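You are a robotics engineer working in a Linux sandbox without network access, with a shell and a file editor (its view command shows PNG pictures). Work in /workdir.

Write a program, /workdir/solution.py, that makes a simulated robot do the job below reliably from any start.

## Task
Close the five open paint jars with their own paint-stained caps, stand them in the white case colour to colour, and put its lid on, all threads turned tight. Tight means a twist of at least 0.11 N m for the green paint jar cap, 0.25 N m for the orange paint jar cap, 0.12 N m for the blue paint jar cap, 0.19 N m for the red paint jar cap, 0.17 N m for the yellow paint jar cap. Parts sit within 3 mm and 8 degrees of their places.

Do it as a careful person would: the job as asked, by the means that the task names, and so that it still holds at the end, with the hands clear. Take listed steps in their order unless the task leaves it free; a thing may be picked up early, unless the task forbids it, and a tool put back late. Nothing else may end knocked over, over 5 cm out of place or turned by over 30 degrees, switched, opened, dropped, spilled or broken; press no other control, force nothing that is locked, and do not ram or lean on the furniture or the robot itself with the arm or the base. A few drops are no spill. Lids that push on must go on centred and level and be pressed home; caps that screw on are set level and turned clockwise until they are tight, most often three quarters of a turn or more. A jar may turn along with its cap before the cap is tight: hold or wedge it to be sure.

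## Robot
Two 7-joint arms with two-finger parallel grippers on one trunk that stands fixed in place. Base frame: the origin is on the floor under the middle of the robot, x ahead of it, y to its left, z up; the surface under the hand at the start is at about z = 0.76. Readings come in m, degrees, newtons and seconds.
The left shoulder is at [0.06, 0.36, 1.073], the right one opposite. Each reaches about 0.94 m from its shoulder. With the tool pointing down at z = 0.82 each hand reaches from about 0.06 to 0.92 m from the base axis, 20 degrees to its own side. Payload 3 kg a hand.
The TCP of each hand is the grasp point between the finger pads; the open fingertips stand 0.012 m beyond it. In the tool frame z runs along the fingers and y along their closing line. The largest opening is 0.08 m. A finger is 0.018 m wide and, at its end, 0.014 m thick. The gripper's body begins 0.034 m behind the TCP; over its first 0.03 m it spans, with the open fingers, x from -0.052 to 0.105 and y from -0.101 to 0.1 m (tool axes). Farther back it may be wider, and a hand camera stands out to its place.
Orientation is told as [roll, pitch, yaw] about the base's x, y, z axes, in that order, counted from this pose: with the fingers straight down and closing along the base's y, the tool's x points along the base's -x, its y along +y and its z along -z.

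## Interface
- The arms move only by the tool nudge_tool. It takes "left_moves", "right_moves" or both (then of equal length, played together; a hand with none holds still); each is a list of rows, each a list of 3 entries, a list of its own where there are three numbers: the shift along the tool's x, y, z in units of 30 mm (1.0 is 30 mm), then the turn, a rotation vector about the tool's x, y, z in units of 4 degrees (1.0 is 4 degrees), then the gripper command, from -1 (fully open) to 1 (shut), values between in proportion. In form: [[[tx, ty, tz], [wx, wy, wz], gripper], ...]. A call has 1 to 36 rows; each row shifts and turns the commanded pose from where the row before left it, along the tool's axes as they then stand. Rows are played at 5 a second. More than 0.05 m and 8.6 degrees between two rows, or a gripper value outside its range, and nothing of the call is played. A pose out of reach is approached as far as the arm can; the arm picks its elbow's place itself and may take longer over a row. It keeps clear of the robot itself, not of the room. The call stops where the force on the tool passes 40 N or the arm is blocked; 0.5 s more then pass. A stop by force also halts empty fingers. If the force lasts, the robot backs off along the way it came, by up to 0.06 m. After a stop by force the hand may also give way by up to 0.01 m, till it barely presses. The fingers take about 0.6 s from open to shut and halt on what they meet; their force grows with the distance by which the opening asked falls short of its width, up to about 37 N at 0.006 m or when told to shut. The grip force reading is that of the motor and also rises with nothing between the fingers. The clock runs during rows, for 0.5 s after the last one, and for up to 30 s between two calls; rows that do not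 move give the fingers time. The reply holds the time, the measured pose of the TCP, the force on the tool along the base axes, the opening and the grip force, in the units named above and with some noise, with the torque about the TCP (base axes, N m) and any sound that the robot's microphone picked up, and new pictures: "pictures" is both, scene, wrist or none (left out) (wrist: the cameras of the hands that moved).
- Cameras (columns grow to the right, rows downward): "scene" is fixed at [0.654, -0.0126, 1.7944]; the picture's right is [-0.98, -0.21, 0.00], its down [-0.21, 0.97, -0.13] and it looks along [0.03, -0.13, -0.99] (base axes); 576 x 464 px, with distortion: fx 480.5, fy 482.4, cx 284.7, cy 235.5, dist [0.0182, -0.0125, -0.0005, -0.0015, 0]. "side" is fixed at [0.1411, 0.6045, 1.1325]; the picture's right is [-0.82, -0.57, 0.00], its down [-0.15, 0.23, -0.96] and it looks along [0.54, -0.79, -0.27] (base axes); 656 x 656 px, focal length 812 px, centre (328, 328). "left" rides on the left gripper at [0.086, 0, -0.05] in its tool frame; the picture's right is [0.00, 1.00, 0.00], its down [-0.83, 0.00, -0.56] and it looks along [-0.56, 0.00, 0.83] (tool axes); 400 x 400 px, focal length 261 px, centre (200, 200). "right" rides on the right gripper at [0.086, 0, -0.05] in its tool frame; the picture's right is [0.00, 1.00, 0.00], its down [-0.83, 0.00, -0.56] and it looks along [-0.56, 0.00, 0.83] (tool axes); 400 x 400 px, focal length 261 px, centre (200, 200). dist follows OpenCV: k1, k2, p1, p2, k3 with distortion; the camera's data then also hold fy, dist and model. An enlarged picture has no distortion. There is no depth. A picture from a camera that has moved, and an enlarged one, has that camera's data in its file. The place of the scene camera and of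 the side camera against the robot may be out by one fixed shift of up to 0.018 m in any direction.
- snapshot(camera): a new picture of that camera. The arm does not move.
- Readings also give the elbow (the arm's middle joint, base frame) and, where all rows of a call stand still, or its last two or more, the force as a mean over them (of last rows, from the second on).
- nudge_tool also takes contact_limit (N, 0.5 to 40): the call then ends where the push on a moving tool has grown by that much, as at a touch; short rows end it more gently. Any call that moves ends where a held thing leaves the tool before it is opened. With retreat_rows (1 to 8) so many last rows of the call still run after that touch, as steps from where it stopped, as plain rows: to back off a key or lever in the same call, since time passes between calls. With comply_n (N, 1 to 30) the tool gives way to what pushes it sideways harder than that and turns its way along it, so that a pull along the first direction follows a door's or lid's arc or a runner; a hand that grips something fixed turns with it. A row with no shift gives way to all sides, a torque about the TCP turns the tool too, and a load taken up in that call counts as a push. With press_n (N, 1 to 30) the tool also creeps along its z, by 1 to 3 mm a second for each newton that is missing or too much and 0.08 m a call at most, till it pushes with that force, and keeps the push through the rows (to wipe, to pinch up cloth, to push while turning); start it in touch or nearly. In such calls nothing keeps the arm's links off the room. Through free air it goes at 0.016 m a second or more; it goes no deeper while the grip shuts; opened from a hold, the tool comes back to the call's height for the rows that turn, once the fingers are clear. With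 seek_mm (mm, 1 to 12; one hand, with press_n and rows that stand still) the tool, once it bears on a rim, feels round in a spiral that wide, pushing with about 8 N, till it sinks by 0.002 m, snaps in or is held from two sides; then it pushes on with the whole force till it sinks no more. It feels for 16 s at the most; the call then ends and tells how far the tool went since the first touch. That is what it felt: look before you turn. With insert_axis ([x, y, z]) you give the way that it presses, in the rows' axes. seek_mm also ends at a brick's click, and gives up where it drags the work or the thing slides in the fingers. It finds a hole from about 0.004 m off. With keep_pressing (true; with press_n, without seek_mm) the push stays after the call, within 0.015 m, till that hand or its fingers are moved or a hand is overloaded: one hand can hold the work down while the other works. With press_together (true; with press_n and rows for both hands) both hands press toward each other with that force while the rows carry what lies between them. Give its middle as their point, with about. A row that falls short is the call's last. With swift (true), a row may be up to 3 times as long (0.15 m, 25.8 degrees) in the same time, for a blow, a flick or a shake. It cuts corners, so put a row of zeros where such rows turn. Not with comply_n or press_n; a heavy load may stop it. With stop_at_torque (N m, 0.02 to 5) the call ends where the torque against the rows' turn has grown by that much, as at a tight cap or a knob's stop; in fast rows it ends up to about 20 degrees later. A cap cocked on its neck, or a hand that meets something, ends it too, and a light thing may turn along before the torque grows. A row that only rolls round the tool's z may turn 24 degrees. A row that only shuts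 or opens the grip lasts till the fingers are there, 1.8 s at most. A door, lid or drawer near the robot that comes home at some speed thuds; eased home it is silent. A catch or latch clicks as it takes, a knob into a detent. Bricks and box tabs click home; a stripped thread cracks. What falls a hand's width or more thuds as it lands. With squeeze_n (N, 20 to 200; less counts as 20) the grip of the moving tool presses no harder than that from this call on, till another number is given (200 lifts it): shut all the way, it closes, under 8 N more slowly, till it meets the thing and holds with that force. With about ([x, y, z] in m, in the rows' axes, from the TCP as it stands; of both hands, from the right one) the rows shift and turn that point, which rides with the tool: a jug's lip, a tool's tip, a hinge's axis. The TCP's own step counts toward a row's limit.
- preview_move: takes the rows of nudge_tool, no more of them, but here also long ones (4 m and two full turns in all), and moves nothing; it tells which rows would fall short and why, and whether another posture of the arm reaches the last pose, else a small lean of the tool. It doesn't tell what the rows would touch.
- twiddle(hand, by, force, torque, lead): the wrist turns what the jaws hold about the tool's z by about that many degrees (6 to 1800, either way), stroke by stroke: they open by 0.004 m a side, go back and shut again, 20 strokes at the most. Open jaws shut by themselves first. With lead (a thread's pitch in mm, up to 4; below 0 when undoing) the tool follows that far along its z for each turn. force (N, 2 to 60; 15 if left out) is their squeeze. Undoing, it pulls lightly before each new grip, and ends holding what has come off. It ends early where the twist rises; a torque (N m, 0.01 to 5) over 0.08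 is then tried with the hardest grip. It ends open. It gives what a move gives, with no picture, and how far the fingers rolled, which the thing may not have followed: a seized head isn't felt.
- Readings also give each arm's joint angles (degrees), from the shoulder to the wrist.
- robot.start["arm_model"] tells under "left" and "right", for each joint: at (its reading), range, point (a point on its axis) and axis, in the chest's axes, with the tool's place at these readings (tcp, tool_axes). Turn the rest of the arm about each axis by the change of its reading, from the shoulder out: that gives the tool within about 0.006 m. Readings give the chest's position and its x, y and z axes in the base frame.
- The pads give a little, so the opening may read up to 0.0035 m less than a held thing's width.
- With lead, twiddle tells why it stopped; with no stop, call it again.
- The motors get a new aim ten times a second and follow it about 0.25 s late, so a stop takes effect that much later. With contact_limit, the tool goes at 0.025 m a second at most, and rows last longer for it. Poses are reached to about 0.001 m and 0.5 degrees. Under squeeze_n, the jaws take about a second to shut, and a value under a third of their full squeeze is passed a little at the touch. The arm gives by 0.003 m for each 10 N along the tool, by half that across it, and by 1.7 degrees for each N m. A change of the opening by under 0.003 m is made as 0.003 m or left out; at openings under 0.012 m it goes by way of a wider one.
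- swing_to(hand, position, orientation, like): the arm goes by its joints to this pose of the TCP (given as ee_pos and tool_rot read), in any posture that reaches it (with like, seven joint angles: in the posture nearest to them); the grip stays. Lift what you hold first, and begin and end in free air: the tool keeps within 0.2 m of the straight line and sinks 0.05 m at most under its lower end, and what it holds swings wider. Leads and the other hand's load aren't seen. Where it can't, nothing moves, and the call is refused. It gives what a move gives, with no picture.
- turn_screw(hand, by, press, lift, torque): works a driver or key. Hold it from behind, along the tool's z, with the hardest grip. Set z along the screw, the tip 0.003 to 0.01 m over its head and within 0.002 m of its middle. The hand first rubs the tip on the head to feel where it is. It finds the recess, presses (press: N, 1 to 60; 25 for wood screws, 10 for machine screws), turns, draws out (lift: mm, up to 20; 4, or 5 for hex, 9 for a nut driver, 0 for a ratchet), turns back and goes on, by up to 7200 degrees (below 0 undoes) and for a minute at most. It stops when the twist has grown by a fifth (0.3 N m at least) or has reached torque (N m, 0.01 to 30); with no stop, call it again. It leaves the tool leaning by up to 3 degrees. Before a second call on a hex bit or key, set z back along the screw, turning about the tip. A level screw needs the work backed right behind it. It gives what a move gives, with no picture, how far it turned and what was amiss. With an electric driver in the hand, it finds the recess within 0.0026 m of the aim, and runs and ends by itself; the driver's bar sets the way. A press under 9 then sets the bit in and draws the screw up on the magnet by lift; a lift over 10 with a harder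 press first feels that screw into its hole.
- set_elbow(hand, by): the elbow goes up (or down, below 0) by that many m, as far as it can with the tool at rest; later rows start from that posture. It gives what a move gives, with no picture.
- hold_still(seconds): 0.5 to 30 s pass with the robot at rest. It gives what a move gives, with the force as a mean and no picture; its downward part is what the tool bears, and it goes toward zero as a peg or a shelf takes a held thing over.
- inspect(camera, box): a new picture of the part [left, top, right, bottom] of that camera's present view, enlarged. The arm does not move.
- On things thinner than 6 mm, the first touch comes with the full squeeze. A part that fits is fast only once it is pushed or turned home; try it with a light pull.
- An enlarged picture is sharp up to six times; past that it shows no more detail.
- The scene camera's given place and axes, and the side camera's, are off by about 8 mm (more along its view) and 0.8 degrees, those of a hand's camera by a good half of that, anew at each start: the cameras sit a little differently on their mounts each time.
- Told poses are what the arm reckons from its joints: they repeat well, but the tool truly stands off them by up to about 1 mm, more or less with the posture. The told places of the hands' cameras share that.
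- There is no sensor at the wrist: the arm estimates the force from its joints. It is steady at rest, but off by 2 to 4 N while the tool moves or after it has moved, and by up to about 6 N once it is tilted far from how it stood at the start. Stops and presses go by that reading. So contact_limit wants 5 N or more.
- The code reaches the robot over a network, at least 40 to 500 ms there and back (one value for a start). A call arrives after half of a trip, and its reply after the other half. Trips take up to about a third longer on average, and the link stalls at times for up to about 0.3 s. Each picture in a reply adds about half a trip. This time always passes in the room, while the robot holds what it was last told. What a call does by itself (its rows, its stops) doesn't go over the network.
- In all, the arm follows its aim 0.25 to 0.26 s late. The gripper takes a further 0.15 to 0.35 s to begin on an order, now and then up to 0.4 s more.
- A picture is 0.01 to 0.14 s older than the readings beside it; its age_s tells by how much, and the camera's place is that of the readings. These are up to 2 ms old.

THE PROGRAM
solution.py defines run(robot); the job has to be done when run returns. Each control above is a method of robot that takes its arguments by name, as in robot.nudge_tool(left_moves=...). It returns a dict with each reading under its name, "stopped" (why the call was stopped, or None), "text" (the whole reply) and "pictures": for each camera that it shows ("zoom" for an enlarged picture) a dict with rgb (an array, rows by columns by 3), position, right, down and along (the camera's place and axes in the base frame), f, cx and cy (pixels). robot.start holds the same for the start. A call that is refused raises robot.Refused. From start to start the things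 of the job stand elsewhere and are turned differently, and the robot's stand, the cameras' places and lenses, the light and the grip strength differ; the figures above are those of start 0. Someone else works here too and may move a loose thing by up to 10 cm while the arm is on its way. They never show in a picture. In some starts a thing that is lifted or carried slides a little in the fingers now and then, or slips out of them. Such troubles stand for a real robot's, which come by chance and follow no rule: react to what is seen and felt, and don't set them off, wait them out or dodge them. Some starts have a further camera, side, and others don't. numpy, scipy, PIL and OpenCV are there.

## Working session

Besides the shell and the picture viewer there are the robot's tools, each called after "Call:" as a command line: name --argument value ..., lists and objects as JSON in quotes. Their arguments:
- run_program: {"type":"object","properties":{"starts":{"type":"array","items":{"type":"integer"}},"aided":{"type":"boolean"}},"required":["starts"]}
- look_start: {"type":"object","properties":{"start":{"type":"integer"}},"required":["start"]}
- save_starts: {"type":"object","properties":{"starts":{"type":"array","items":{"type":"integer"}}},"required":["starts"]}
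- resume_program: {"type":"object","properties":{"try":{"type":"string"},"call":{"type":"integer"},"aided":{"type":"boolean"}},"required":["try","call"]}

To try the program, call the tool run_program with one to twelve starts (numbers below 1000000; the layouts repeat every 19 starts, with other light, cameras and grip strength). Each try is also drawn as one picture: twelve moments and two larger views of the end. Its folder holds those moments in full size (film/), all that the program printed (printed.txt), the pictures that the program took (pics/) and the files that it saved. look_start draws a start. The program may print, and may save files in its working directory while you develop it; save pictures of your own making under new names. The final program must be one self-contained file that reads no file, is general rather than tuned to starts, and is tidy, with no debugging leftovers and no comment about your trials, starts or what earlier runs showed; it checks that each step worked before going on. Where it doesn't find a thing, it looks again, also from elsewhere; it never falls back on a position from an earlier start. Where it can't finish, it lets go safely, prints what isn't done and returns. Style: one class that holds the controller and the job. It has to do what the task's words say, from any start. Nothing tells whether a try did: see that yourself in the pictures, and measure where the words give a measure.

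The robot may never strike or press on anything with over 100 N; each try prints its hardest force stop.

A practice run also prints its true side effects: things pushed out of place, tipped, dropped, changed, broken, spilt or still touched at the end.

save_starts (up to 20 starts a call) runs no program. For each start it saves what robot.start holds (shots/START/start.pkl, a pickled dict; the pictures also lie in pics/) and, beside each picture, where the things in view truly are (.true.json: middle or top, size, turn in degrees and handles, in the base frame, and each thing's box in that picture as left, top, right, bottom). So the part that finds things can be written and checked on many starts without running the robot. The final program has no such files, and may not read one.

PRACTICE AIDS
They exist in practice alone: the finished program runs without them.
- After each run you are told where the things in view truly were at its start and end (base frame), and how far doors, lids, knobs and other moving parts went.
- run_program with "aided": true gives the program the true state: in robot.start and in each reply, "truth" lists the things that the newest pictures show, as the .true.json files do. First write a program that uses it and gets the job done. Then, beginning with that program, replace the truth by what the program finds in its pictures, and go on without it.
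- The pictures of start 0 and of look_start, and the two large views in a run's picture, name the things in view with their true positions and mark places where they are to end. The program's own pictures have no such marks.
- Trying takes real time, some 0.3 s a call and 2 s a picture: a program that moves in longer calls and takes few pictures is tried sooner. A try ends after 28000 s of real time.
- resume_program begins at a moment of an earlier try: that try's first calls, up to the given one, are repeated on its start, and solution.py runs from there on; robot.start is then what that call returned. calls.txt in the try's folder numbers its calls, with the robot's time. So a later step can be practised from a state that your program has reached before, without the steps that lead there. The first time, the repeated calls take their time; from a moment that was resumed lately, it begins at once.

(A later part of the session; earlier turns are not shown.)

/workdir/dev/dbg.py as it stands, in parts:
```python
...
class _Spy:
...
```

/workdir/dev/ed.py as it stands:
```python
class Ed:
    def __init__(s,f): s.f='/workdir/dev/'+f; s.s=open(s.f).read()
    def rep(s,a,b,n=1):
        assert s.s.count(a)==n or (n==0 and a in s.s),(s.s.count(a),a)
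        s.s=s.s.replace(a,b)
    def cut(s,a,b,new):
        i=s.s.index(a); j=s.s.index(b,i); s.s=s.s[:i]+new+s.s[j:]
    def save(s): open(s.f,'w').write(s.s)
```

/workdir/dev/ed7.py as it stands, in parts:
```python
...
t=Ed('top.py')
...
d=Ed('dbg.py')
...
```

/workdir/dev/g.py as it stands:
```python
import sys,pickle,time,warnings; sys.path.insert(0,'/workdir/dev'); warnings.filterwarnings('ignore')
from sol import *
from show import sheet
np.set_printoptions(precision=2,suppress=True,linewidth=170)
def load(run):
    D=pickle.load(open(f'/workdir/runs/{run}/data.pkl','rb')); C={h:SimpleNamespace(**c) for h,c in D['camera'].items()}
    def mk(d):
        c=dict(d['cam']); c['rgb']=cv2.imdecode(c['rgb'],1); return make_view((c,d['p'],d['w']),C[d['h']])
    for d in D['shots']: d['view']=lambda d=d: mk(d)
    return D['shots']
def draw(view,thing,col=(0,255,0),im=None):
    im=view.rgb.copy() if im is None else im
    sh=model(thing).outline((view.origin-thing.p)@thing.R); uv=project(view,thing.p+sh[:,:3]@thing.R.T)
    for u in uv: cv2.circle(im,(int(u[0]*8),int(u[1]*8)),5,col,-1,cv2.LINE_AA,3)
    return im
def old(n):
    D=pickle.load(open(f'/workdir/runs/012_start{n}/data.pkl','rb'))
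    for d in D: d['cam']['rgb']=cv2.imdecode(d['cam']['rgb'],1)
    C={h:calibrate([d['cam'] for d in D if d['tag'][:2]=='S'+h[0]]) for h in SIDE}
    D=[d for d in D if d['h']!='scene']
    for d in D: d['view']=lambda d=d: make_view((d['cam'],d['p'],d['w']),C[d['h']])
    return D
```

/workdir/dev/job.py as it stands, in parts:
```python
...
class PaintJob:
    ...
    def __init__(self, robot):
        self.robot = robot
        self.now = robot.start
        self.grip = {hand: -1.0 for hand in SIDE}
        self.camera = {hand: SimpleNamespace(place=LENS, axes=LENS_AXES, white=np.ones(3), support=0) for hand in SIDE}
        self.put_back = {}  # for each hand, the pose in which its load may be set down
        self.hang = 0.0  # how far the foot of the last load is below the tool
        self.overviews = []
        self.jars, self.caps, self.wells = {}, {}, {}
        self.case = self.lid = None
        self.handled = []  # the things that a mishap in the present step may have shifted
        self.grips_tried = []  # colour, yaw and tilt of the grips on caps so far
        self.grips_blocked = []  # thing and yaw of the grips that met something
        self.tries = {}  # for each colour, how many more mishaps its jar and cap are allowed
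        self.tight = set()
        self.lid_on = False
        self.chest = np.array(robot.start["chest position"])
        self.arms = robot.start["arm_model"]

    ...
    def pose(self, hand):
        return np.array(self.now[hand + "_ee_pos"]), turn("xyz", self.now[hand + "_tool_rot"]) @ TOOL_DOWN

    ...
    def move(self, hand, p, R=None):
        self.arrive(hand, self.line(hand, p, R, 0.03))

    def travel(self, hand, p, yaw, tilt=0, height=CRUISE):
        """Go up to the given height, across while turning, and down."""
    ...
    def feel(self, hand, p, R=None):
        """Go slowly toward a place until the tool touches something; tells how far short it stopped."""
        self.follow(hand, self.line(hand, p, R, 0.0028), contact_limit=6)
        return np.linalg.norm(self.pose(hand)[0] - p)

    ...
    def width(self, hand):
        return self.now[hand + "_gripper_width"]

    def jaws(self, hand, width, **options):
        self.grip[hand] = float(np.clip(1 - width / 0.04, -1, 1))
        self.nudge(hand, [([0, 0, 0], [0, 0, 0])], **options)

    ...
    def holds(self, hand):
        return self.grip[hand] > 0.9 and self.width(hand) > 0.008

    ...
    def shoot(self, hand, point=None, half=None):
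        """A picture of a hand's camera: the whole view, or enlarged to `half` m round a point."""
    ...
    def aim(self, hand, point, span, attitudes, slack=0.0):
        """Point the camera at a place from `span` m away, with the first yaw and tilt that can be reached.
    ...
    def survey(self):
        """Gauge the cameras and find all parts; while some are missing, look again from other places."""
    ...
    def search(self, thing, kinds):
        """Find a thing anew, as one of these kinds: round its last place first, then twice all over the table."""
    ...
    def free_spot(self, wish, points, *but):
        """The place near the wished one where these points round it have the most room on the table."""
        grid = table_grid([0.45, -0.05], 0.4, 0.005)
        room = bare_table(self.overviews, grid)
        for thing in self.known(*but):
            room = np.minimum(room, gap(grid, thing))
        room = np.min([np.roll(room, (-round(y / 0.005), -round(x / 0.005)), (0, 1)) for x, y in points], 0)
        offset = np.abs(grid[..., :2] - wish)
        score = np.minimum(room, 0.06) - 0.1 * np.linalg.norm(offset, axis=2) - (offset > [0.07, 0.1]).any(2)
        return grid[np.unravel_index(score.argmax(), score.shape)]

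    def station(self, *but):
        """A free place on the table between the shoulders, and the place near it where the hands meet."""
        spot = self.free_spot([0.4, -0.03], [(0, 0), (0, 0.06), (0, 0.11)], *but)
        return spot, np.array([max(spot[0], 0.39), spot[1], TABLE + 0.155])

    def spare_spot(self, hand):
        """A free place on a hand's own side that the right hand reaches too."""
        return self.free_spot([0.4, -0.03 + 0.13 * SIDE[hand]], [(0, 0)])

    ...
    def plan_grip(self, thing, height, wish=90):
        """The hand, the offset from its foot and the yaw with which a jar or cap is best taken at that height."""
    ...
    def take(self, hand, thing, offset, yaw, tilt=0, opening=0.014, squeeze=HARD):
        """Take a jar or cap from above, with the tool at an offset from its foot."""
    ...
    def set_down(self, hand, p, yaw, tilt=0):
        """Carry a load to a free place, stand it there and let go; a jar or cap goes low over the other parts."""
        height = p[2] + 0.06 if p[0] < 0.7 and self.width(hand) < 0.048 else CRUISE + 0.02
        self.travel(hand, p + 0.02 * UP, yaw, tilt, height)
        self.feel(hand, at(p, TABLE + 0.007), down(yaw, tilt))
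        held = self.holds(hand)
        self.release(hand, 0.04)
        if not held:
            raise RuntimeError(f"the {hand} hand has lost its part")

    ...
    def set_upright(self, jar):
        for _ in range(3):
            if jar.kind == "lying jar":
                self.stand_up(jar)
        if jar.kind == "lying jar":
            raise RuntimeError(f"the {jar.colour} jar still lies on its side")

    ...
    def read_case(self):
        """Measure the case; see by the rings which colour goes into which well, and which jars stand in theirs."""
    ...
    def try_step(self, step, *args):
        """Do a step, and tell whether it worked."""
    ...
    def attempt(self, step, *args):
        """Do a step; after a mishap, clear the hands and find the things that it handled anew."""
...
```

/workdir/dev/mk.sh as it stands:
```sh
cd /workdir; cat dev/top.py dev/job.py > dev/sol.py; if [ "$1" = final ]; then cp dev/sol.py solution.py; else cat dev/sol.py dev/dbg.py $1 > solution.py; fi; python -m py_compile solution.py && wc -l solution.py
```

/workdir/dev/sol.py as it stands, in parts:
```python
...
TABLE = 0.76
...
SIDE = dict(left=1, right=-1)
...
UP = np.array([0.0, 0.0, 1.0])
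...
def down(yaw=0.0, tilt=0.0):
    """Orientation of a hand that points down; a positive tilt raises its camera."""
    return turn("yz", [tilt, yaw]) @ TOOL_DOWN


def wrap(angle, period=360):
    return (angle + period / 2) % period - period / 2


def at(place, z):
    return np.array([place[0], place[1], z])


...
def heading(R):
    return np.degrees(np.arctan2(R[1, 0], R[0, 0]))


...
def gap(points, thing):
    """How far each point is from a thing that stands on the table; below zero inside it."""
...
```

View /workdir/dev/v.png

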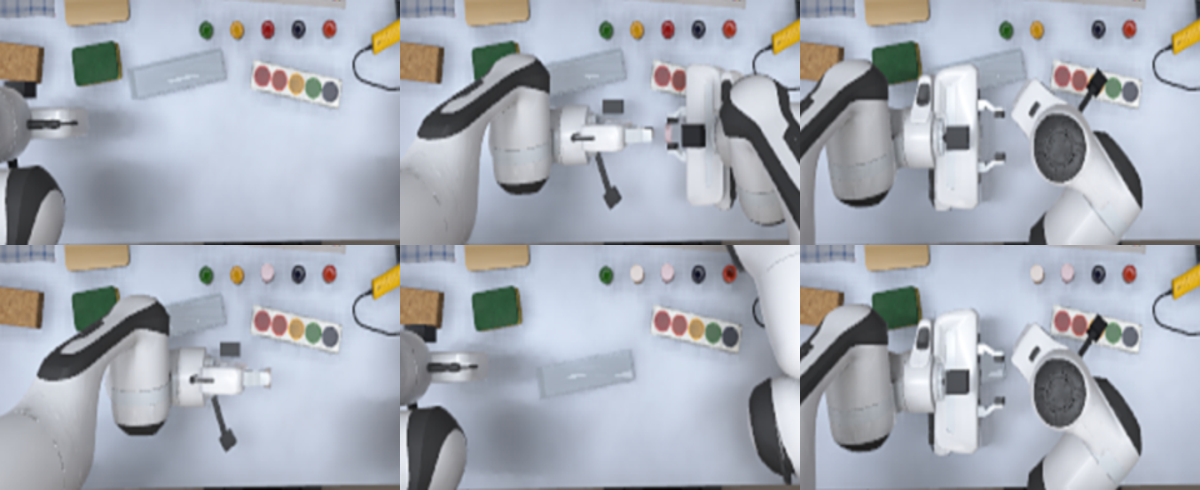

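```bash
cd /workdir && cp solution.py dev/final_037.py && grep -n "set_down\|station(" dev/job.py | cut -c1-170; cat dev/mkres.py | head -30; cat dev/tip.py | head -40; python - <<'E'
import json,glob
f=sorted(glob.glob('/workdir/shots/0/pics/*.true.json'))[0]
print([t for t in json.load(open(f))['things'] if 'paint' in t['name']][:2])
E
```

```text
445:    def station(self, *but):
546:    def set_down(self, hand, p, yaw, tilt=0):
569:        self.set_down(hand, *self.put_back[hand])
584:        self.set_down("left", *self.put_back["left"])
591:        station, meeting = self.station(jar)
600:            self.set_down(hand, *self.put_back[hand])
620:        size, (station, meeting) = 2 * CAP_RADIUS[cap.colour], self.station(cap)
665:        self.travel("right", self.station()[1], 140, height=TABLE + 0.11)
691:        self.set_down("right", *self.put_back["right"])
829:            self.set_down(hand, *self.put_back[hand])
860:                self.set_down(hand, place, yaw, tilt)
# builds the state part of a resume harness from a run's log
import sys,pickle,numpy as np,re
run=sys.argv[1]
D=pickle.load(open(f'/workdir/runs/{run}/data.pkl','rb')); st=pickle.load(open('/workdir/shots/0/start.pkl','rb'))
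cam={h:{k:np.asarray(v).tolist() for k,v in c.items()} for h,c in D['camera'].items()}
log=open(f'/workdir/runs/{run}/log.txt').read()
def pose(k):
    m=re.search(r'found  %s \[(.*?)\] (-?\d+)'%k,log); return [float(x) for x in m[1].split()],float(m[2])
case,lid=pose('case'),pose('lid')
wells={m[1]:[float(x) for x in m[2].split()] for m in re.finditer(r'measure (\w+) well \[(.*?)\]',log)}
ax=np.array([np.cos(np.radians(case[1])),np.sin(np.radians(case[1]))])
W=0.038*np.arange(-2,3)
wi={c:int(np.argmin(abs(W-(np.array(p)-case[0])@ax))) for c,p in wells.items()}
for c in ('red','orange','yellow','green','blue'):
    if c not in wi: wi[c]=[i for i in range(5) if i not in wi.values()][0]
print(f'''
# ---- practice harness: state at the lid
def _resumed(robot):
    spy = _Spy(robot); spy.start = dict(robot.start); spy.start['arm_model'] = {st['arm_model']!r}
    spy.start['pictures'] = {{h: robot.snapshot(camera=h)['pictures'][h] for h in SIDE}}
    j = _job[0] = Dbg(spy)
    j.camera = {{h: SimpleNamespace(**{{k: np.array(v) for k, v in c.items()}}) for h, c in {cam!r}.items()}}
    j.wells = {{c: WELLS[i] for c, i in {wi!r}.items()}}; j.tight = set(HUE)
    j.case = make_thing('case', None, at({case[0]}, TABLE), turn('z', {case[1]}), filled={{x: c for c, x in j.wells.items()}}, support=1)
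    j.lid = make_thing('lid', None, at({lid[0]}, TABLE), turn('z', {lid[1]}), support=1)
    return j
''')

# ---- practice harness: tips closed jars out of the fingers early in their carry
_tipped = set()
def _travel(s, hand, p, yaw, tilt=0, height=CRUISE):
    fs = [f.function for f in _insp.stack(0)[1:5] if f.function != 'w']
    if fs[:2] == ['hover', 'stow'] and s.holds(hand) and s.handled[-1].colour not in _tipped:
        _tipped.add(s.handled[-1].colour)
        rng = np.random.default_rng(int(abs(s.robot.start['left_ee_pos'][0]) * 1e4) + len(_tipped))
        a, R = s.pose(hand); way = at(p - a, 0) / distance(p, a)
        axis = turn('z', rng.uniform(0, 360))[:, 0]
        s.move(hand, at(a, TABLE + 0.115))
        s.move(hand, at(a + way * rng.uniform(0, 0.025), TABLE + 0.11), Rotation.from_rotvec(axis * rng.uniform(18, 32), degrees=True).as_matrix() @ R)
        L('HARNESS slip', s.handled[-1].colour, s.pose(hand)[0])
        for g in (-0.3, 1.0):
            s.now = s.robot.nudge_tool(**{hand + '_moves': [[[0, 0, 0], [0, 0, 0], g]]})
        s.move(hand, s.pose(hand)[0], R)
        raise RuntimeError('harness drop')
    PaintJob.travel(s, hand, p, yaw, tilt, height)
Dbg.travel = _travel
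[{'name': 'paint case', 'centre': [0.572, -0.085, 0.769], 'size': [0.204, 0.053, 0.018], 'yaw': -98.0, 'tilt': 0, 'foot_top_z': [0.76, 0.778], 'box': [0, 66, 5, 84]}, {'name': 'red paint jar', 'centre': [0.665, -0.086, 0.779], 'size': [0.03, 0.03, 0.038], 'yaw': -90.0, 'tilt': 0, 'foot_top_z': [0.76, 0.798]}]
```

```bash
cd /workdir/dev && cat > ed11.py <<'E'
from ed import Ed
e=Ed('job.py')
e.rep('''        self.travel(hand, p + 0.02 * UP, yaw, tilt, height)
        self.feel(hand, at(p, TABLE + 0.007), down(yaw, tilt))
        held = self.holds(hand)
''','''        above, floor = p + 0.052 * UP, at(p, TABLE + 0.007)
        self.travel(hand, above, yaw, tilt, height)
        if all(self.feel(hand, floor, down(yaw, tilt)) > p[2] - floor[2] + 0.008 for _ in range(2)):
            self.move(hand, above)
            self.taken.append(p)
            self.put_back[hand] = (at(self.spare_spot(hand), p[2] + 0.008), -90 * SIDE[hand], tilt)
            raise RuntimeError(f"something stands where the {hand} hand was to put its part")
        held = self.holds(hand)
''')
e.rep('''        self.overviews = []
''','''        self.overviews = []
        self.taken = []  # places that looked free, but proved not to be
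''')
e.rep('''            room = np.minimum(room, gap(grid, thing))
''','''            room = np.minimum(room, gap(grid, thing))
        for place in self.taken:
            room = np.minimum(room, np.linalg.norm((grid - place)[..., :2], axis=2) - 0.05)
''')
e.rep('''        self.travel("right", self.station()[1], 140, height=TABLE + 0.11)
''','''        self.travel("right", self.station()[1] + 0.033 * UP, 140, height=TABLE + 0.11)
''')
e.rep('''        """A free place on the table between the shoulders, and the place near it where the hands meet."""
''','''        """A free place between the shoulders, and where the hands meet: so high that level ones clear all parts."""
''')
e.save()
E
python ed11.py; cd ..; cat > dev/onc.py <<'E'

# ---- practice harness: drops a closed jar over the case, records views, fetches it with the truth
def _true(s, colour):
    s.robot.snapshot(camera='right')
    j, c = (np.array(_T[f'{colour} paint jar' + k]['centre']) for k in ('', ' cap'))
    axis = (c - j) / np.linalg.norm(c - j)
    return j - 0.019 * axis, axis, _T[f'{colour} paint jar']['tilt']
class Onc(Dbg):
    def run(s):
        s.survey()
        s.tries = {}
        while len(s.tight) < 3:
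            s.handled = []
            s.attempt(s.close_jar, [c for c in s.jars if c not in s.tight])
        s.read_case()
        order = sorted(s.tight)
        for c in order[1:]: s.attempt(s.stow, s.jars[c])
        jar, case = s.jars[order[0]], s.case
        home = jar.p
        rng = np.random.default_rng(int(abs(s.robot.start['left_ee_pos'][0]) * 1e4))
        yaw = heading(case.R) % 180
        for i in range(22):
            try:
                s.set_upright(jar)
                s.take("right", jar, *s.plan_grip(jar, 0.04)[1:])
                while True:
                    o = np.array([rng.uniform(-0.095, 0.095), rng.uniform(-0.024, 0.024), 0])
                    if all(abs(o[0] - x) > 0.024 for x in case.filled): break
                p = case.p + case.R @ o
                s.travel('right', p + 0.105 * UP, yaw, height=TABLE + 0.105)
                for g in (-0.3, -1.0): s.now = s.robot.nudge_tool(right_moves=[[[0, 0, 0], [0, 0, 0], g]])
                s.grip['right'] = -1.0
                s.aim("right", case.p + 0.03 * UP, 0.25, [(yaw - 90, 20), (yaw + 90, 20), (yaw, 20)], 0.06)
                foot, axis, tilt = _true(s, jar.colour)
                local = (foot - case.p) @ case.R
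                print(i, 'drop', (o[:2] * 1000).round(), 'foot', (local * 1000).round(), 'axis', (axis @ case.R).round(2), 'tilt', tilt, end=' ')
                s.dropview(i, case.p + 0.03 * UP, 0.13)
                on = abs(local[0]) < 0.125 and abs(local[1]) < 0.05 and (foot + 0.02 * axis)[2] > TABLE + 0.0215
                if on:
                    for att in ([(yaw - 90, 20), (yaw + 90, 20)], [(yaw, 20), (yaw - 180, 20), (yaw, 0)]):
                        if s.aim("right", foot + 0.03 * axis, 0.21, att, 0.06): s.dropview(i, foot + 0.03 * axis, 0.05)
                    lying = tilt > 55
                    grip = foot + (0.021 if lying else 0.036) * axis + (0.002 if lying else 0.004) * UP
                    gy = 90 + wrap(np.degrees(np.arctan2(axis[1], axis[0])) - 90, 180) if lying else yaw
                    s.jaws('right', 0.056)
                    s.travel('right', grip + 0.04 * UP, gy)
                    short = s.feel('right', grip, down(gy))
                    s.jaws('right', 0, squeeze_n=200)
                    print('short %.1f width %.1f' % (short * 1000, s.width('right') * 1000), end=' ')
                    z = s.pose('right')[0][2]
                    s.move('right', s.pose('right')[0] + 0.05 * UP)
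                    s.put_back['right'] = (at(home, TABLE + 0.045), 90, 0)
                    s.set_down('right', *s.put_back['right'])
                    jar.p = home
                else:
                    jar.p = at(foot + 0.02 * axis, TABLE)
                s.search(jar, ['closed jar', 'lying jar'])
                s.read_case()
                print('->', jar.kind, flush=True)
            except RuntimeError as e:
                print('ERR', e)
                any(s.try_step(s.clear_hands) for _ in range(3))
                if not s.try_step(s.search, jar, ['closed jar', 'lying jar']): break
            if jar.colour not in s.jars:
                s.jars[jar.colour] = jar; case.filled.pop(s.wells[jar.colour], None)
    def dropview(s, i, p, half):
        s.shoot('right', p, half)
        _shots[-1].update(i=i, case=vars(s.case).copy() | dict(filled=dict(s.case.filled)), half=half, colour=sorted(s.tight)[0], T={k: v for k, v in _T.items() if 'paint' in k})
def run(robot):
    j = _job[0] = Onc(_Spy(robot))
    try: j.run()
    finally: pickle.dump(dict(shots=[x for x in _shots if 'i' in x], camera={h: vars(c) for h, c in j.camera.items()}), open('data.pkl', 'wb'))
E
sh dev/mk.sh dev/onc.py
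```

```text
1653 solution.py
```

Call:
run_program --starts '[30016,30012,20006]' --aided true

```text
start 30016: the program ran to its end; ended at 2443 s after 1348 calls; force stops 0; side effects: none; picture: runs/038_start30016/film.png
truly, at the start (base frame, m): paint case middle [0.462, -0.072, 0.769], turned -118.0 degrees; red paint jar middle [0.565, -0.036, 0.779], turned -90.0 degrees; orange paint jar middle [0.565, -0.172, 0.779], turned -90.0 degrees; yellow paint jar middle [0.565, 0.032, 0.779], turned -90.0 degrees; green paint jar middle [0.565, 0.1, 0.779], turned -90.0 degrees; blue paint jar middle [0.565, -0.104, 0.779], turned -90.0 degrees; paint case lid middle [0.56, 0.195, 0.782], turned -179.0 degrees; red paint jar cap middle [0.758, -0.302, 0.766], turned -90.0 degrees; orange paint jar cap middle [0.784, -0.252, 0.766], turned -90.0 degrees; yellow paint jar cap middle [0.758, -0.235, 0.766], turned -90.0 degrees; green paint jar cap middle [0.788, -0.283, 0.766], turned -90.0 degrees; blue paint jar cap middle [0.815, -0.264, 0.766], turned -90.0 degrees; glue gun trigger middle [0.601, -0.332, 0.78], slid to -0.0 (shut 0.0, open 0.014); glue gun middle [0.616, -0.316, 0.782], turned 7.0 degrees; glue gun stand middle [0.68, -0.335, 0.79], turned to 0.0 degrees (shut 0.0, open 80.0); toy wheel middle [0.684, -0.138, 0.763], turned -90.0 degrees
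truly, at the end (base frame, m): paint case middle [0.466, -0.068, 0.769], turned -118.0 degrees; red paint jar middle [0.573, -0.038, 0.779], turned -98.0 degrees; orange paint jar middle [0.483, -0.035, 0.783], turned 25.0 degrees; yellow paint jar middle [0.466, -0.067, 0.783], turned 20.0 degrees; green paint jar middle [0.565, 0.1, 0.779], turned -90.0 degrees; blue paint jar middle [0.578, -0.098, 0.775], turned -179.0 degrees; paint case lid middle [0.56, 0.195, 0.782], turned -179.0 degrees; red paint jar cap middle [0.758, -0.302, 0.766], turned -90.0 degrees; orange paint jar cap middle [0.483, -0.035, 0.799], turned 119.0 degrees; yellow paint jar cap middle [0.466, -0.067, 0.799], turned -93.0 degrees; green paint jar cap middle [0.788, -0.283, 0.766], turned -90.0 degrees; blue paint jar cap middle [0.576, -0.081, 0.776], turned 3.0 degrees; sponge middle [0.51, 0.34, 0.776]; toy wheel middle [0.684, -0.138, 0.763], turned -90.0 degrees; toy wheel middle [0.696, -0.122, 0.763], turned -65.0 degrees; sanding block middle [0.515, 0.52, 0.775], turned -96.0 degrees
truly, parts that move: glue gun trigger slides from 0 (shut) to 14 (open) mm: -0 at the start, -0 to -0 on the way, -0 at the end; glue gun stand turns from 0 (shut) to 80 (open) degrees: 0 at the start, 0 to 0 on the way, 0 at the end; rear axle turns from 0 (shut) to 360 (open) degrees: 0 at the start, 0 to 0 on the way, 0 at the end; steel box lid turns from 0 (shut) to 105 (open) degrees: -0 at the start, -0 to -0 on the way, -0 at the end
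0 drop [ 93. -19.] foot [131. -17.  14.] axis [1.   0.05 0.06] tilt 88 -> lying jar
1 drop [-87.   6.] foot [-126.  -38.   14.] axis [-1.   -0.05  0.06] tilt 88 -> lying jar
2 drop [-86. -15.] foot [-85. -16.  18.] axis [0. 0. 1.] tilt 0 short 1.1 width 31.1 -> closed jar
3 drop [-40.  18.] foot [-39.  56.  14.] axis [0.03 1.   0.06] tilt 88 -> lying jar
4 drop [-85.   9.] foot [-86.  10.  18.] axis [0. 0. 1.] tilt 0 short 1.0 width 31.1 -> closed jar
5 drop [ 86. -22.] foot [ 93. -47.  14.] axis [ 0.58 -0.82  0.06] tilt 88 -> lying jar
ERR the right hand was stopped: stopped in row 5 (right hand): the held thing left the tool; the commanded pose is now the measured one
7 drop [ 64. -23.] foot [ 70. -52.  16.] axis [-0.69 -0.72  0.  ] tilt 88 -> lying jar
8 drop [-37. -15.] foot [-35. -15.  18.] axis [0. 0. 1.] tilt 0 short 0.2 width 31.1 -> closed jar
9 drop [-30.   2.] foot [-32.   1.  12.] axis [-0.59 -0.18  0.79] tilt 39 short 1.1 width 32.0 -> lying jar
10 drop [-52.   6.] foot [-52.   6.  18.] axis [0. 0. 1.] tilt 0 short 1.3 width 31.1 -> closed jar
11 drop [75.  0.] foot [76. -0.  4.] axis [0. 0. 1.] tilt 0 short 0.9 width 31.1 -> closed jar
12 drop [-53. -20.] foot [-51. -53.  14.] axis [-0.01 -1.    0.06] tilt 88 -> lying jar
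13 drop [-75.  11.] foot [-75.   6.  14.] axis [-0.04 -0.7   0.72] tilt 43 short 0.5 width 34.7 -> closed jar
14 drop [-37.  -8.] foot [-35.  -8.  15.] axis [-0.12  0.71  0.69] tilt 44 short 1.3 width 35.1 -> closed jar
15 drop [-25.   3.] foot [-40. -11.  32.] axis [-0.99  0.16  0.  ] tilt 90 short 0.7 width 30.2 -> lying jar
16 drop [-25. -13.] foot [-20. -63.  14.] axis [-0.97 -0.25  0.06] tilt 88 -> lying jar
ERR the right hand was stopped: stopped in row 4 (right hand): the held thing left the tool; the commanded pose is now the measured one
18 drop [-69.  23.] foot [-85.  48.  14.] axis [-0.11  0.99  0.06] tilt 88 -> lying jar
19 drop [-61. -22.] foot [-63. -47.  14.] axis [-0.16 -0.99  0.06] tilt 88 -> lying jar
20 drop [-95.  -0.] foot [-92.  -1.  18.] axis [0. 0. 1.] tilt 0 short 1.0 width 31.1 -> closed jar
21 drop [63. -1.] foot [70. -1. 14.] axis [0.66 0.08 0.74] tilt 40 short 1.3 width 31.6 -> lying jar

start 30012: the program ran to its end; ended at 2532 s after 1362 calls; force stops 0; side effects: none; picture: runs/038_start30012/film.png
truly, at the start (base frame, m): paint case middle [0.457, -0.131, 0.769], turned -85.0 degrees; red paint jar middle [0.565, -0.086, 0.779], turned -90.0 degrees; orange paint jar middle [0.565, -0.222, 0.779], turned -90.0 degrees; yellow paint jar middle [0.565, -0.018, 0.779], turned -90.0 degrees; green paint jar middle [0.565, 0.05, 0.779], turned -90.0 degrees; blue paint jar middle [0.565, -0.154, 0.779], turned -90.0 degrees; paint case lid middle [0.47, 0.112, 0.782], turned -104.0 degrees; red paint jar cap middle [0.758, -0.352, 0.766], turned -90.0 degrees; orange paint jar cap middle [0.784, -0.302, 0.766], turned -90.0 degrees; yellow paint jar cap middle [0.758, -0.285, 0.766], turned -90.0 degrees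; green paint jar cap middle [0.788, -0.333, 0.766], turned -90.0 degrees; blue paint jar cap middle [0.815, -0.314, 0.766], turned -90.0 degrees; glue gun trigger middle [0.601, -0.382, 0.78], slid to -0.0 (shut 0.0, open 0.014); glue gun middle [0.617, -0.366, 0.782], turned 7.0 degrees; glue gun stand middle [0.68, -0.385, 0.79], turned to 0.0 degrees (shut 0.0, open 80.0); mixing cup middle [0.76, 0.24, 0.776], turned -90.0 degrees
truly, at the end (base frame, m): paint case middle [0.462, -0.134, 0.769], turned -83.0 degrees; red paint jar middle [0.565, -0.086, 0.779], turned -90.0 degrees; orange paint jar middle [0.458, -0.097, 0.783], turned 78.0 degrees; yellow paint jar middle [0.463, -0.133, 0.783], turned 60.0 degrees; green paint jar middle [0.565, 0.05, 0.779], turned -90.0 degrees; blue paint jar middle [0.567, -0.154, 0.779], turned 93.0 degrees; paint case lid middle [0.47, 0.112, 0.782], turned -104.0 degrees; red paint jar cap middle [0.758, -0.352, 0.766], turned -90.0 degrees; orange paint jar cap middle [0.458, -0.097, 0.799], turned -15.0 degrees; yellow paint jar cap middle [0.463, -0.133, 0.799], turned -56.0 degrees; green paint jar cap middle [0.789, -0.333, 0.766], turned -90.0 degrees; blue paint jar cap middle [0.567, -0.154, 0.795], turned -75.0 degrees; sponge middle [0.51, 0.29, 0.776]; sanding block middle [0.515, 0.47, 0.775], turned -96.0 degrees; toy wheel middle [0.684, -0.188, 0.763], turned -90.0 degrees; toy wheel middle [0.696, -0.172, 0.763], turned -65.0 degrees
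truly, parts that move: glue gun trigger slides from 0 (shut) to 14 (open) mm: -0 at the start, -0 to -0 on the way, -0 at the end; glue gun stand turns from 0 (shut) to 80 (open) degrees: 0 at the start, 0 to 0 on the way, 0 at the end; rear axle turns from 0 (shut) to 360 (open) degrees: 0 at the start, 0 to 0 on the way, 0 at the end; steel box lid turns from 0 (shut) to 105 (open) degrees: -0 at the start, -0 to -0 on the way, -0 at the end
0 drop [-71.  21.] foot [-70.  45.  14.] axis [-0.1   0.99  0.06] tilt 88 -> lying jar
1 drop [-33.  13.] foot [-35.   6.  14.] axis [-0.29 -0.63  0.72] tilt 45 short 1.7 width 32.7 -> closed jar
2 drop [70. -3.] foot [71. -1. 13.] axis [0.58 0.17 0.8 ] tilt 37 short 0.5 width 32.7 -> lying jar
3 drop [-46.  20.] foot [-43.  52.  14.] axis [0.01 1.   0.06] tilt 88 -> lying jar
4 drop [-36. -23.] foot [-24. -49.  14.] axis [ 0.05 -1.    0.06] tilt 88 -> lying jar
5 drop [-40.  -9.] foot [-38.  -7.  13.] axis [0.14 0.63 0.76] tilt 41 short 1.4 width 34.3 -> closed jar
6 drop [-49. -18.] foot [-49. -18.  18.] axis [0. 0. 1.] tilt 0 short 1.0 width 30.8 -> closed jar
7 drop [-71.  -4.] foot [-70.  -3.  11.] axis [-0.5   0.28  0.82] tilt 34 short 0.7 width 32.2 -> closed jar
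8 drop [66. 10.] foot [68. 10. 18.] axis [0. 0. 1.] tilt 0 short 1.4 width 30.8 -> closed jar
9 drop [-39.  18.] foot [-31.  51.  14.] axis [0.01 1.   0.06] tilt 88 -> lying jar
10 drop [62. -4.] foot [68.  3. 16.] axis [ 0.7  -0.29  0.66] tilt 48 short 0.6 width 32.4 -> lying jar
11 drop [-88. -18.] foot [-86. -18.  18.] axis [0. 0. 1.] tilt 0 short 0.7 width 31.1 -> closed jar
12 drop [-84.  -5.] foot [-81.  -5.  12.] axis [0.57 0.28 0.77] tilt 38 short 1.4 width 32.2 -> closed jar
13 drop [-80. -13.] foot [-80. -13.  18.] axis [0. 0. 1.] tilt 0 short 0.2 width 31.3 -> closed jar
14 drop [-83. -18.] foot [-81. -18.  18.] axis [0. 0. 1.] tilt 0 short 1.0 width 31.3 -> closed jar
15 drop [-89. -22.] foot [-68. -47.  14.] axis [ 0.26 -0.96  0.06] tilt 88 -> lying jar
16 drop [73. 17.] foot [74. 48. 14.] axis [0.05 1.   0.06] tilt 88 -> lying jar
17 drop [84.  2.] foot [77.  0.  4.] axis [0. 0. 1.] tilt 0 short 0.5 width 31.1 -> closed jar
18 drop [-25.  14.] foot [-13.  59.  14.] axis [-1.   -0.    0.06] tilt 88 -> lying jar
19 drop [-66.  22.] foot [-49.  55.  14.] axis [0.05 1.   0.06] tilt 88 -> lying jar
20 drop [-44. -23.] foot [-41. -45.  14.] axis [-0.05 -1.    0.06] tilt 88 -> lying jar
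21 drop [-91.   8.] foot [-90.   9.  18.] axis [0. 0. 1.] tilt 0 short 0.8 width 31.1 -> closed jar

start 20006: the program ran to its end; ended at 2282 s after 1265 calls; force stops 0; side effects: none; picture: runs/038_start20006/film.png
truly, at the start (base frame, m): paint case middle [0.561, -0.115, 0.769], turned -86.0 degrees; red paint jar middle [0.665, -0.086, 0.779], turned -90.0 degrees; orange paint jar middle [0.665, -0.222, 0.779], turned -90.0 degrees; yellow paint jar middle [0.665, -0.018, 0.779], turned -90.0 degrees; green paint jar middle [0.665, 0.05, 0.779], turned -90.0 degrees; blue paint jar middle [0.669, -0.163, 0.779], turned -86.0 degrees; paint case lid middle [0.563, 0.117, 0.782], turned 72.0 degrees; red paint jar cap middle [0.858, -0.352, 0.766], turned -90.0 degrees; orange paint jar cap middle [0.884, -0.302, 0.766], turned -90.0 degrees; yellow paint jar cap middle [0.858, -0.285, 0.766], turned -90.0 degrees; green paint jar cap middle [0.888, -0.333, 0.766], turned -90.0 degrees; blue paint jar cap middle [0.931, -0.302, 0.766], turned -86.0 degrees; sponge middle [0.61, 0.29, 0.776]; wooden plaque middle [0.73, 0.295, 0.766], turned -86.0 degrees; glue gun trigger middle [0.701, -0.382, 0.78], slid to -0.0 (shut 0.0, open 0.014); glue gun middle [0.716, -0.366, 0.782], turned 7.0 degrees
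truly, at the end (base frame, m): paint case middle [0.536, -0.109, 0.769], turned -83.0 degrees; red paint jar middle [0.527, -0.034, 0.783], turned 67.0 degrees; orange paint jar middle [0.665, -0.222, 0.779], turned -90.0 degrees; yellow paint jar middle [0.536, -0.108, 0.783], turned 56.0 degrees; green paint jar middle [0.665, 0.05, 0.779], turned -90.0 degrees; blue paint jar middle [0.615, -0.196, 0.775], turned -69.0 degrees; paint case lid middle [0.563, 0.117, 0.782], turned 72.0 degrees; red paint jar cap middle [0.527, -0.034, 0.799], turned 32.0 degrees; orange paint jar cap middle [0.884, -0.302, 0.766], turned -90.0 degrees; yellow paint jar cap middle [0.536, -0.108, 0.799], turned -25.0 degrees; green paint jar cap middle [0.888, -0.333, 0.766], turned -90.0 degrees; blue paint jar cap middle [0.632, -0.195, 0.776], turned -87.0 degrees; sponge middle [0.61, 0.29, 0.776]; toy wheel middle [0.784, -0.188, 0.763], turned -90.0 degrees; toy wheel middle [0.796, -0.172, 0.763], turned -65.0 degrees; sanding block middle [0.615, 0.47, 0.775], turned -96.0 degrees
truly, parts that move: glue gun trigger slides from 0 (shut) to 14 (open) mm: -0 at the start, -0 to -0 on the way, -0 at the end; glue gun stand turns from 0 (shut) to 80 (open) degrees: 0 at the start, 0 to 0 on the way, 0 at the end; steel box lid turns from 0 (shut) to 105 (open) degrees: -0 at the start, -0 to -0 on the way, -0 at the end; rear axle turns from 0 (shut) to 360 (open) degrees: 0 at the start, 0 to 0 on the way, 0 at the end
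0 drop [25.  4.] foot [38. -9. 16.] axis [-0.01  0.76  0.64] tilt 50 short 1.1 width 32.3 -> closed jar
1 drop [-58.  12.] foot [-58.  13.  18.] axis [0. 0. 1.] tilt 0 short 0.3 width 30.9 -> closed jar
2 drop [-67. -20.] foot [-68. -20.  18.] axis [0. 0. 1.] tilt 0 short 0.4 width 30.9 -> closed jar
3 drop [-92.  12.] foot [-92.  12.  18.] axis [0. 0. 1.] tilt 0 short 1.5 width 30.9 -> closed jar
4 drop [-64.  23.] foot [-56.  55.  14.] axis [0.17 0.98 0.06] tilt 88 -> lying jar
5 drop [-73. -10.] foot [-73.  -7.  15.] axis [-0.35  0.65  0.67] tilt 47 short 0.8 width 32.5 -> closed jar
6 drop [-92.  -8.] foot [-93.  -8.  18.] axis [0. 0. 1.] tilt 0 short 0.7 width 31.5 -> closed jar
7 drop [-72. -11.] foot [-74.  -7.  14.] axis [-0.26  0.63  0.73] tilt 41 short 0.5 width 32.8 -> closed jar
8 drop [-54. -22.] foot [-53. -17.  18.] axis [0. 0. 1.] tilt 0 short 0.7 width 31.2 -> closed jar
9 drop [52. -1.] foot [37.  1.  4.] axis [0. 0. 1.] tilt 0 short 0.4 width 31.4 -> closed jar
10 drop [-87. -12.] foot [-87. -12.  18.] axis [0. 0. 1.] tilt 0 short 0.3 width 31.4 -> closed jar
11 drop [-59.  -1.] foot [-56.  -2.  18.] axis [0. 0. 1.] tilt 0 short 0.9 width 31.4 -> closed jar
12 drop [46. 19.] foot [47. 18. 18.] axis [0. 0. 1.] tilt 0 short 1.3 width 31.4 -> closed jar
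13 drop [-31. -21.] foot [-31. -53.  14.] axis [-0.04 -1.    0.06] tilt 88 -> lying jar
14 drop [-78.  -3.] foot [-78.  -5.  11.] axis [0.2  0.53 0.83] tilt 34 short 1.7 width 32.3 -> closed jar
15 drop [-49.  -2.] foot [-38.  -0.   4.] axis [0. 0. 1.] tilt 0 short 0.4 width 31.2 -> closed jar
16 drop [-93.  15.] foot [-133.   45.   14.] axis [-0.86  0.5   0.06] tilt 88 -> lying jar
17 drop [-63. -18.] foot [-64. -18.  18.] axis [0. 0. 1.] tilt 0 short 1.0 width 30.9 -> closed jar
18 drop [ 37. -11.] foot [37. -8. 16.] axis [0.01 0.79 0.61] tilt 54 short 1.2 width 32.6 -> closed jar
19 drop [-74.  10.] foot [-75.   6.  14.] axis [-0.11 -0.67  0.74] tilt 44 short 0.9 width 32.5 -> closed jar
20 drop [-29.   8.] foot [-28.   9.  18.] axis [0. 0. 1.] tilt 0 short 0.9 width 31.5 -> closed jar
21 drop [-94. -22.] foot [-94. -50.  14.] axis [-0.05 -1.    0.06] tilt 88 -> lying jar
```

```bash
cd /workdir && cat dev/top.py dev/job.py > dev/sol.py && cat dev/show.py | head -20; cat > dev/o1.py <<'E'
from g import *
def truth(d):
    j,c=(np.array(d['T'][d['colour']+' paint jar'+k]['centre']) for k in ('',' cap')); a=(c-j)/np.linalg.norm(c-j)
    return j-0.019*a,a
if __name__=='__main__':
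    ims=[]
    for run,ids in (('038_start30016',(2,9,11,13,15)),('038_start30012',(1,2,6)),('038_start20006',(0,5,9,13))):
        D=load(run)
        for i in ids: ims.append(cv2.resize([d for d in D if d['i']==i][0]['view']().rgb,(300,300)))
    cv2.imwrite('/workdir/dev/v.png',np.vstack([np.hstack(ims[k:k+4]) for k in (0,4,8)])[...,::-1])
E
cd dev && python o1.py
```

```text
import pickle,sys,cv2,numpy as np
def load(run):
    D=pickle.load(open(f'runs/{run}/data.pkl','rb'))
    for d in D: d['cam']['rgb']=cv2.imdecode(d['cam']['rgb'],1)
    return D
def sheet(items,cols=6,size=300,out='dev/v.png'):
    ims=[]
    for im,label in items:
        k=size/max(im.shape[:2]); im=cv2.resize(im[:,:,::-1],None,fx=k,fy=k,interpolation=cv2.INTER_AREA); c=np.zeros((size,size,3),np.uint8); c[:im.shape[0],:im.shape[1]]=im[:size,:size]
        for i,t in enumerate(str(label).split('\n')): cv2.putText(c,t,(3,14+15*i),0,0.45,(0,0,0),3); cv2.putText(c,t,(3,14+15*i),0,0.45,(0,255,255),1)
        ims.append(c)
    while len(ims)%cols: ims.append(ims[0]*0)
    cv2.imwrite(out,np.vstack([np.hstack(ims[i:i+cols]) for i in range(0,len(ims),cols)]))
```

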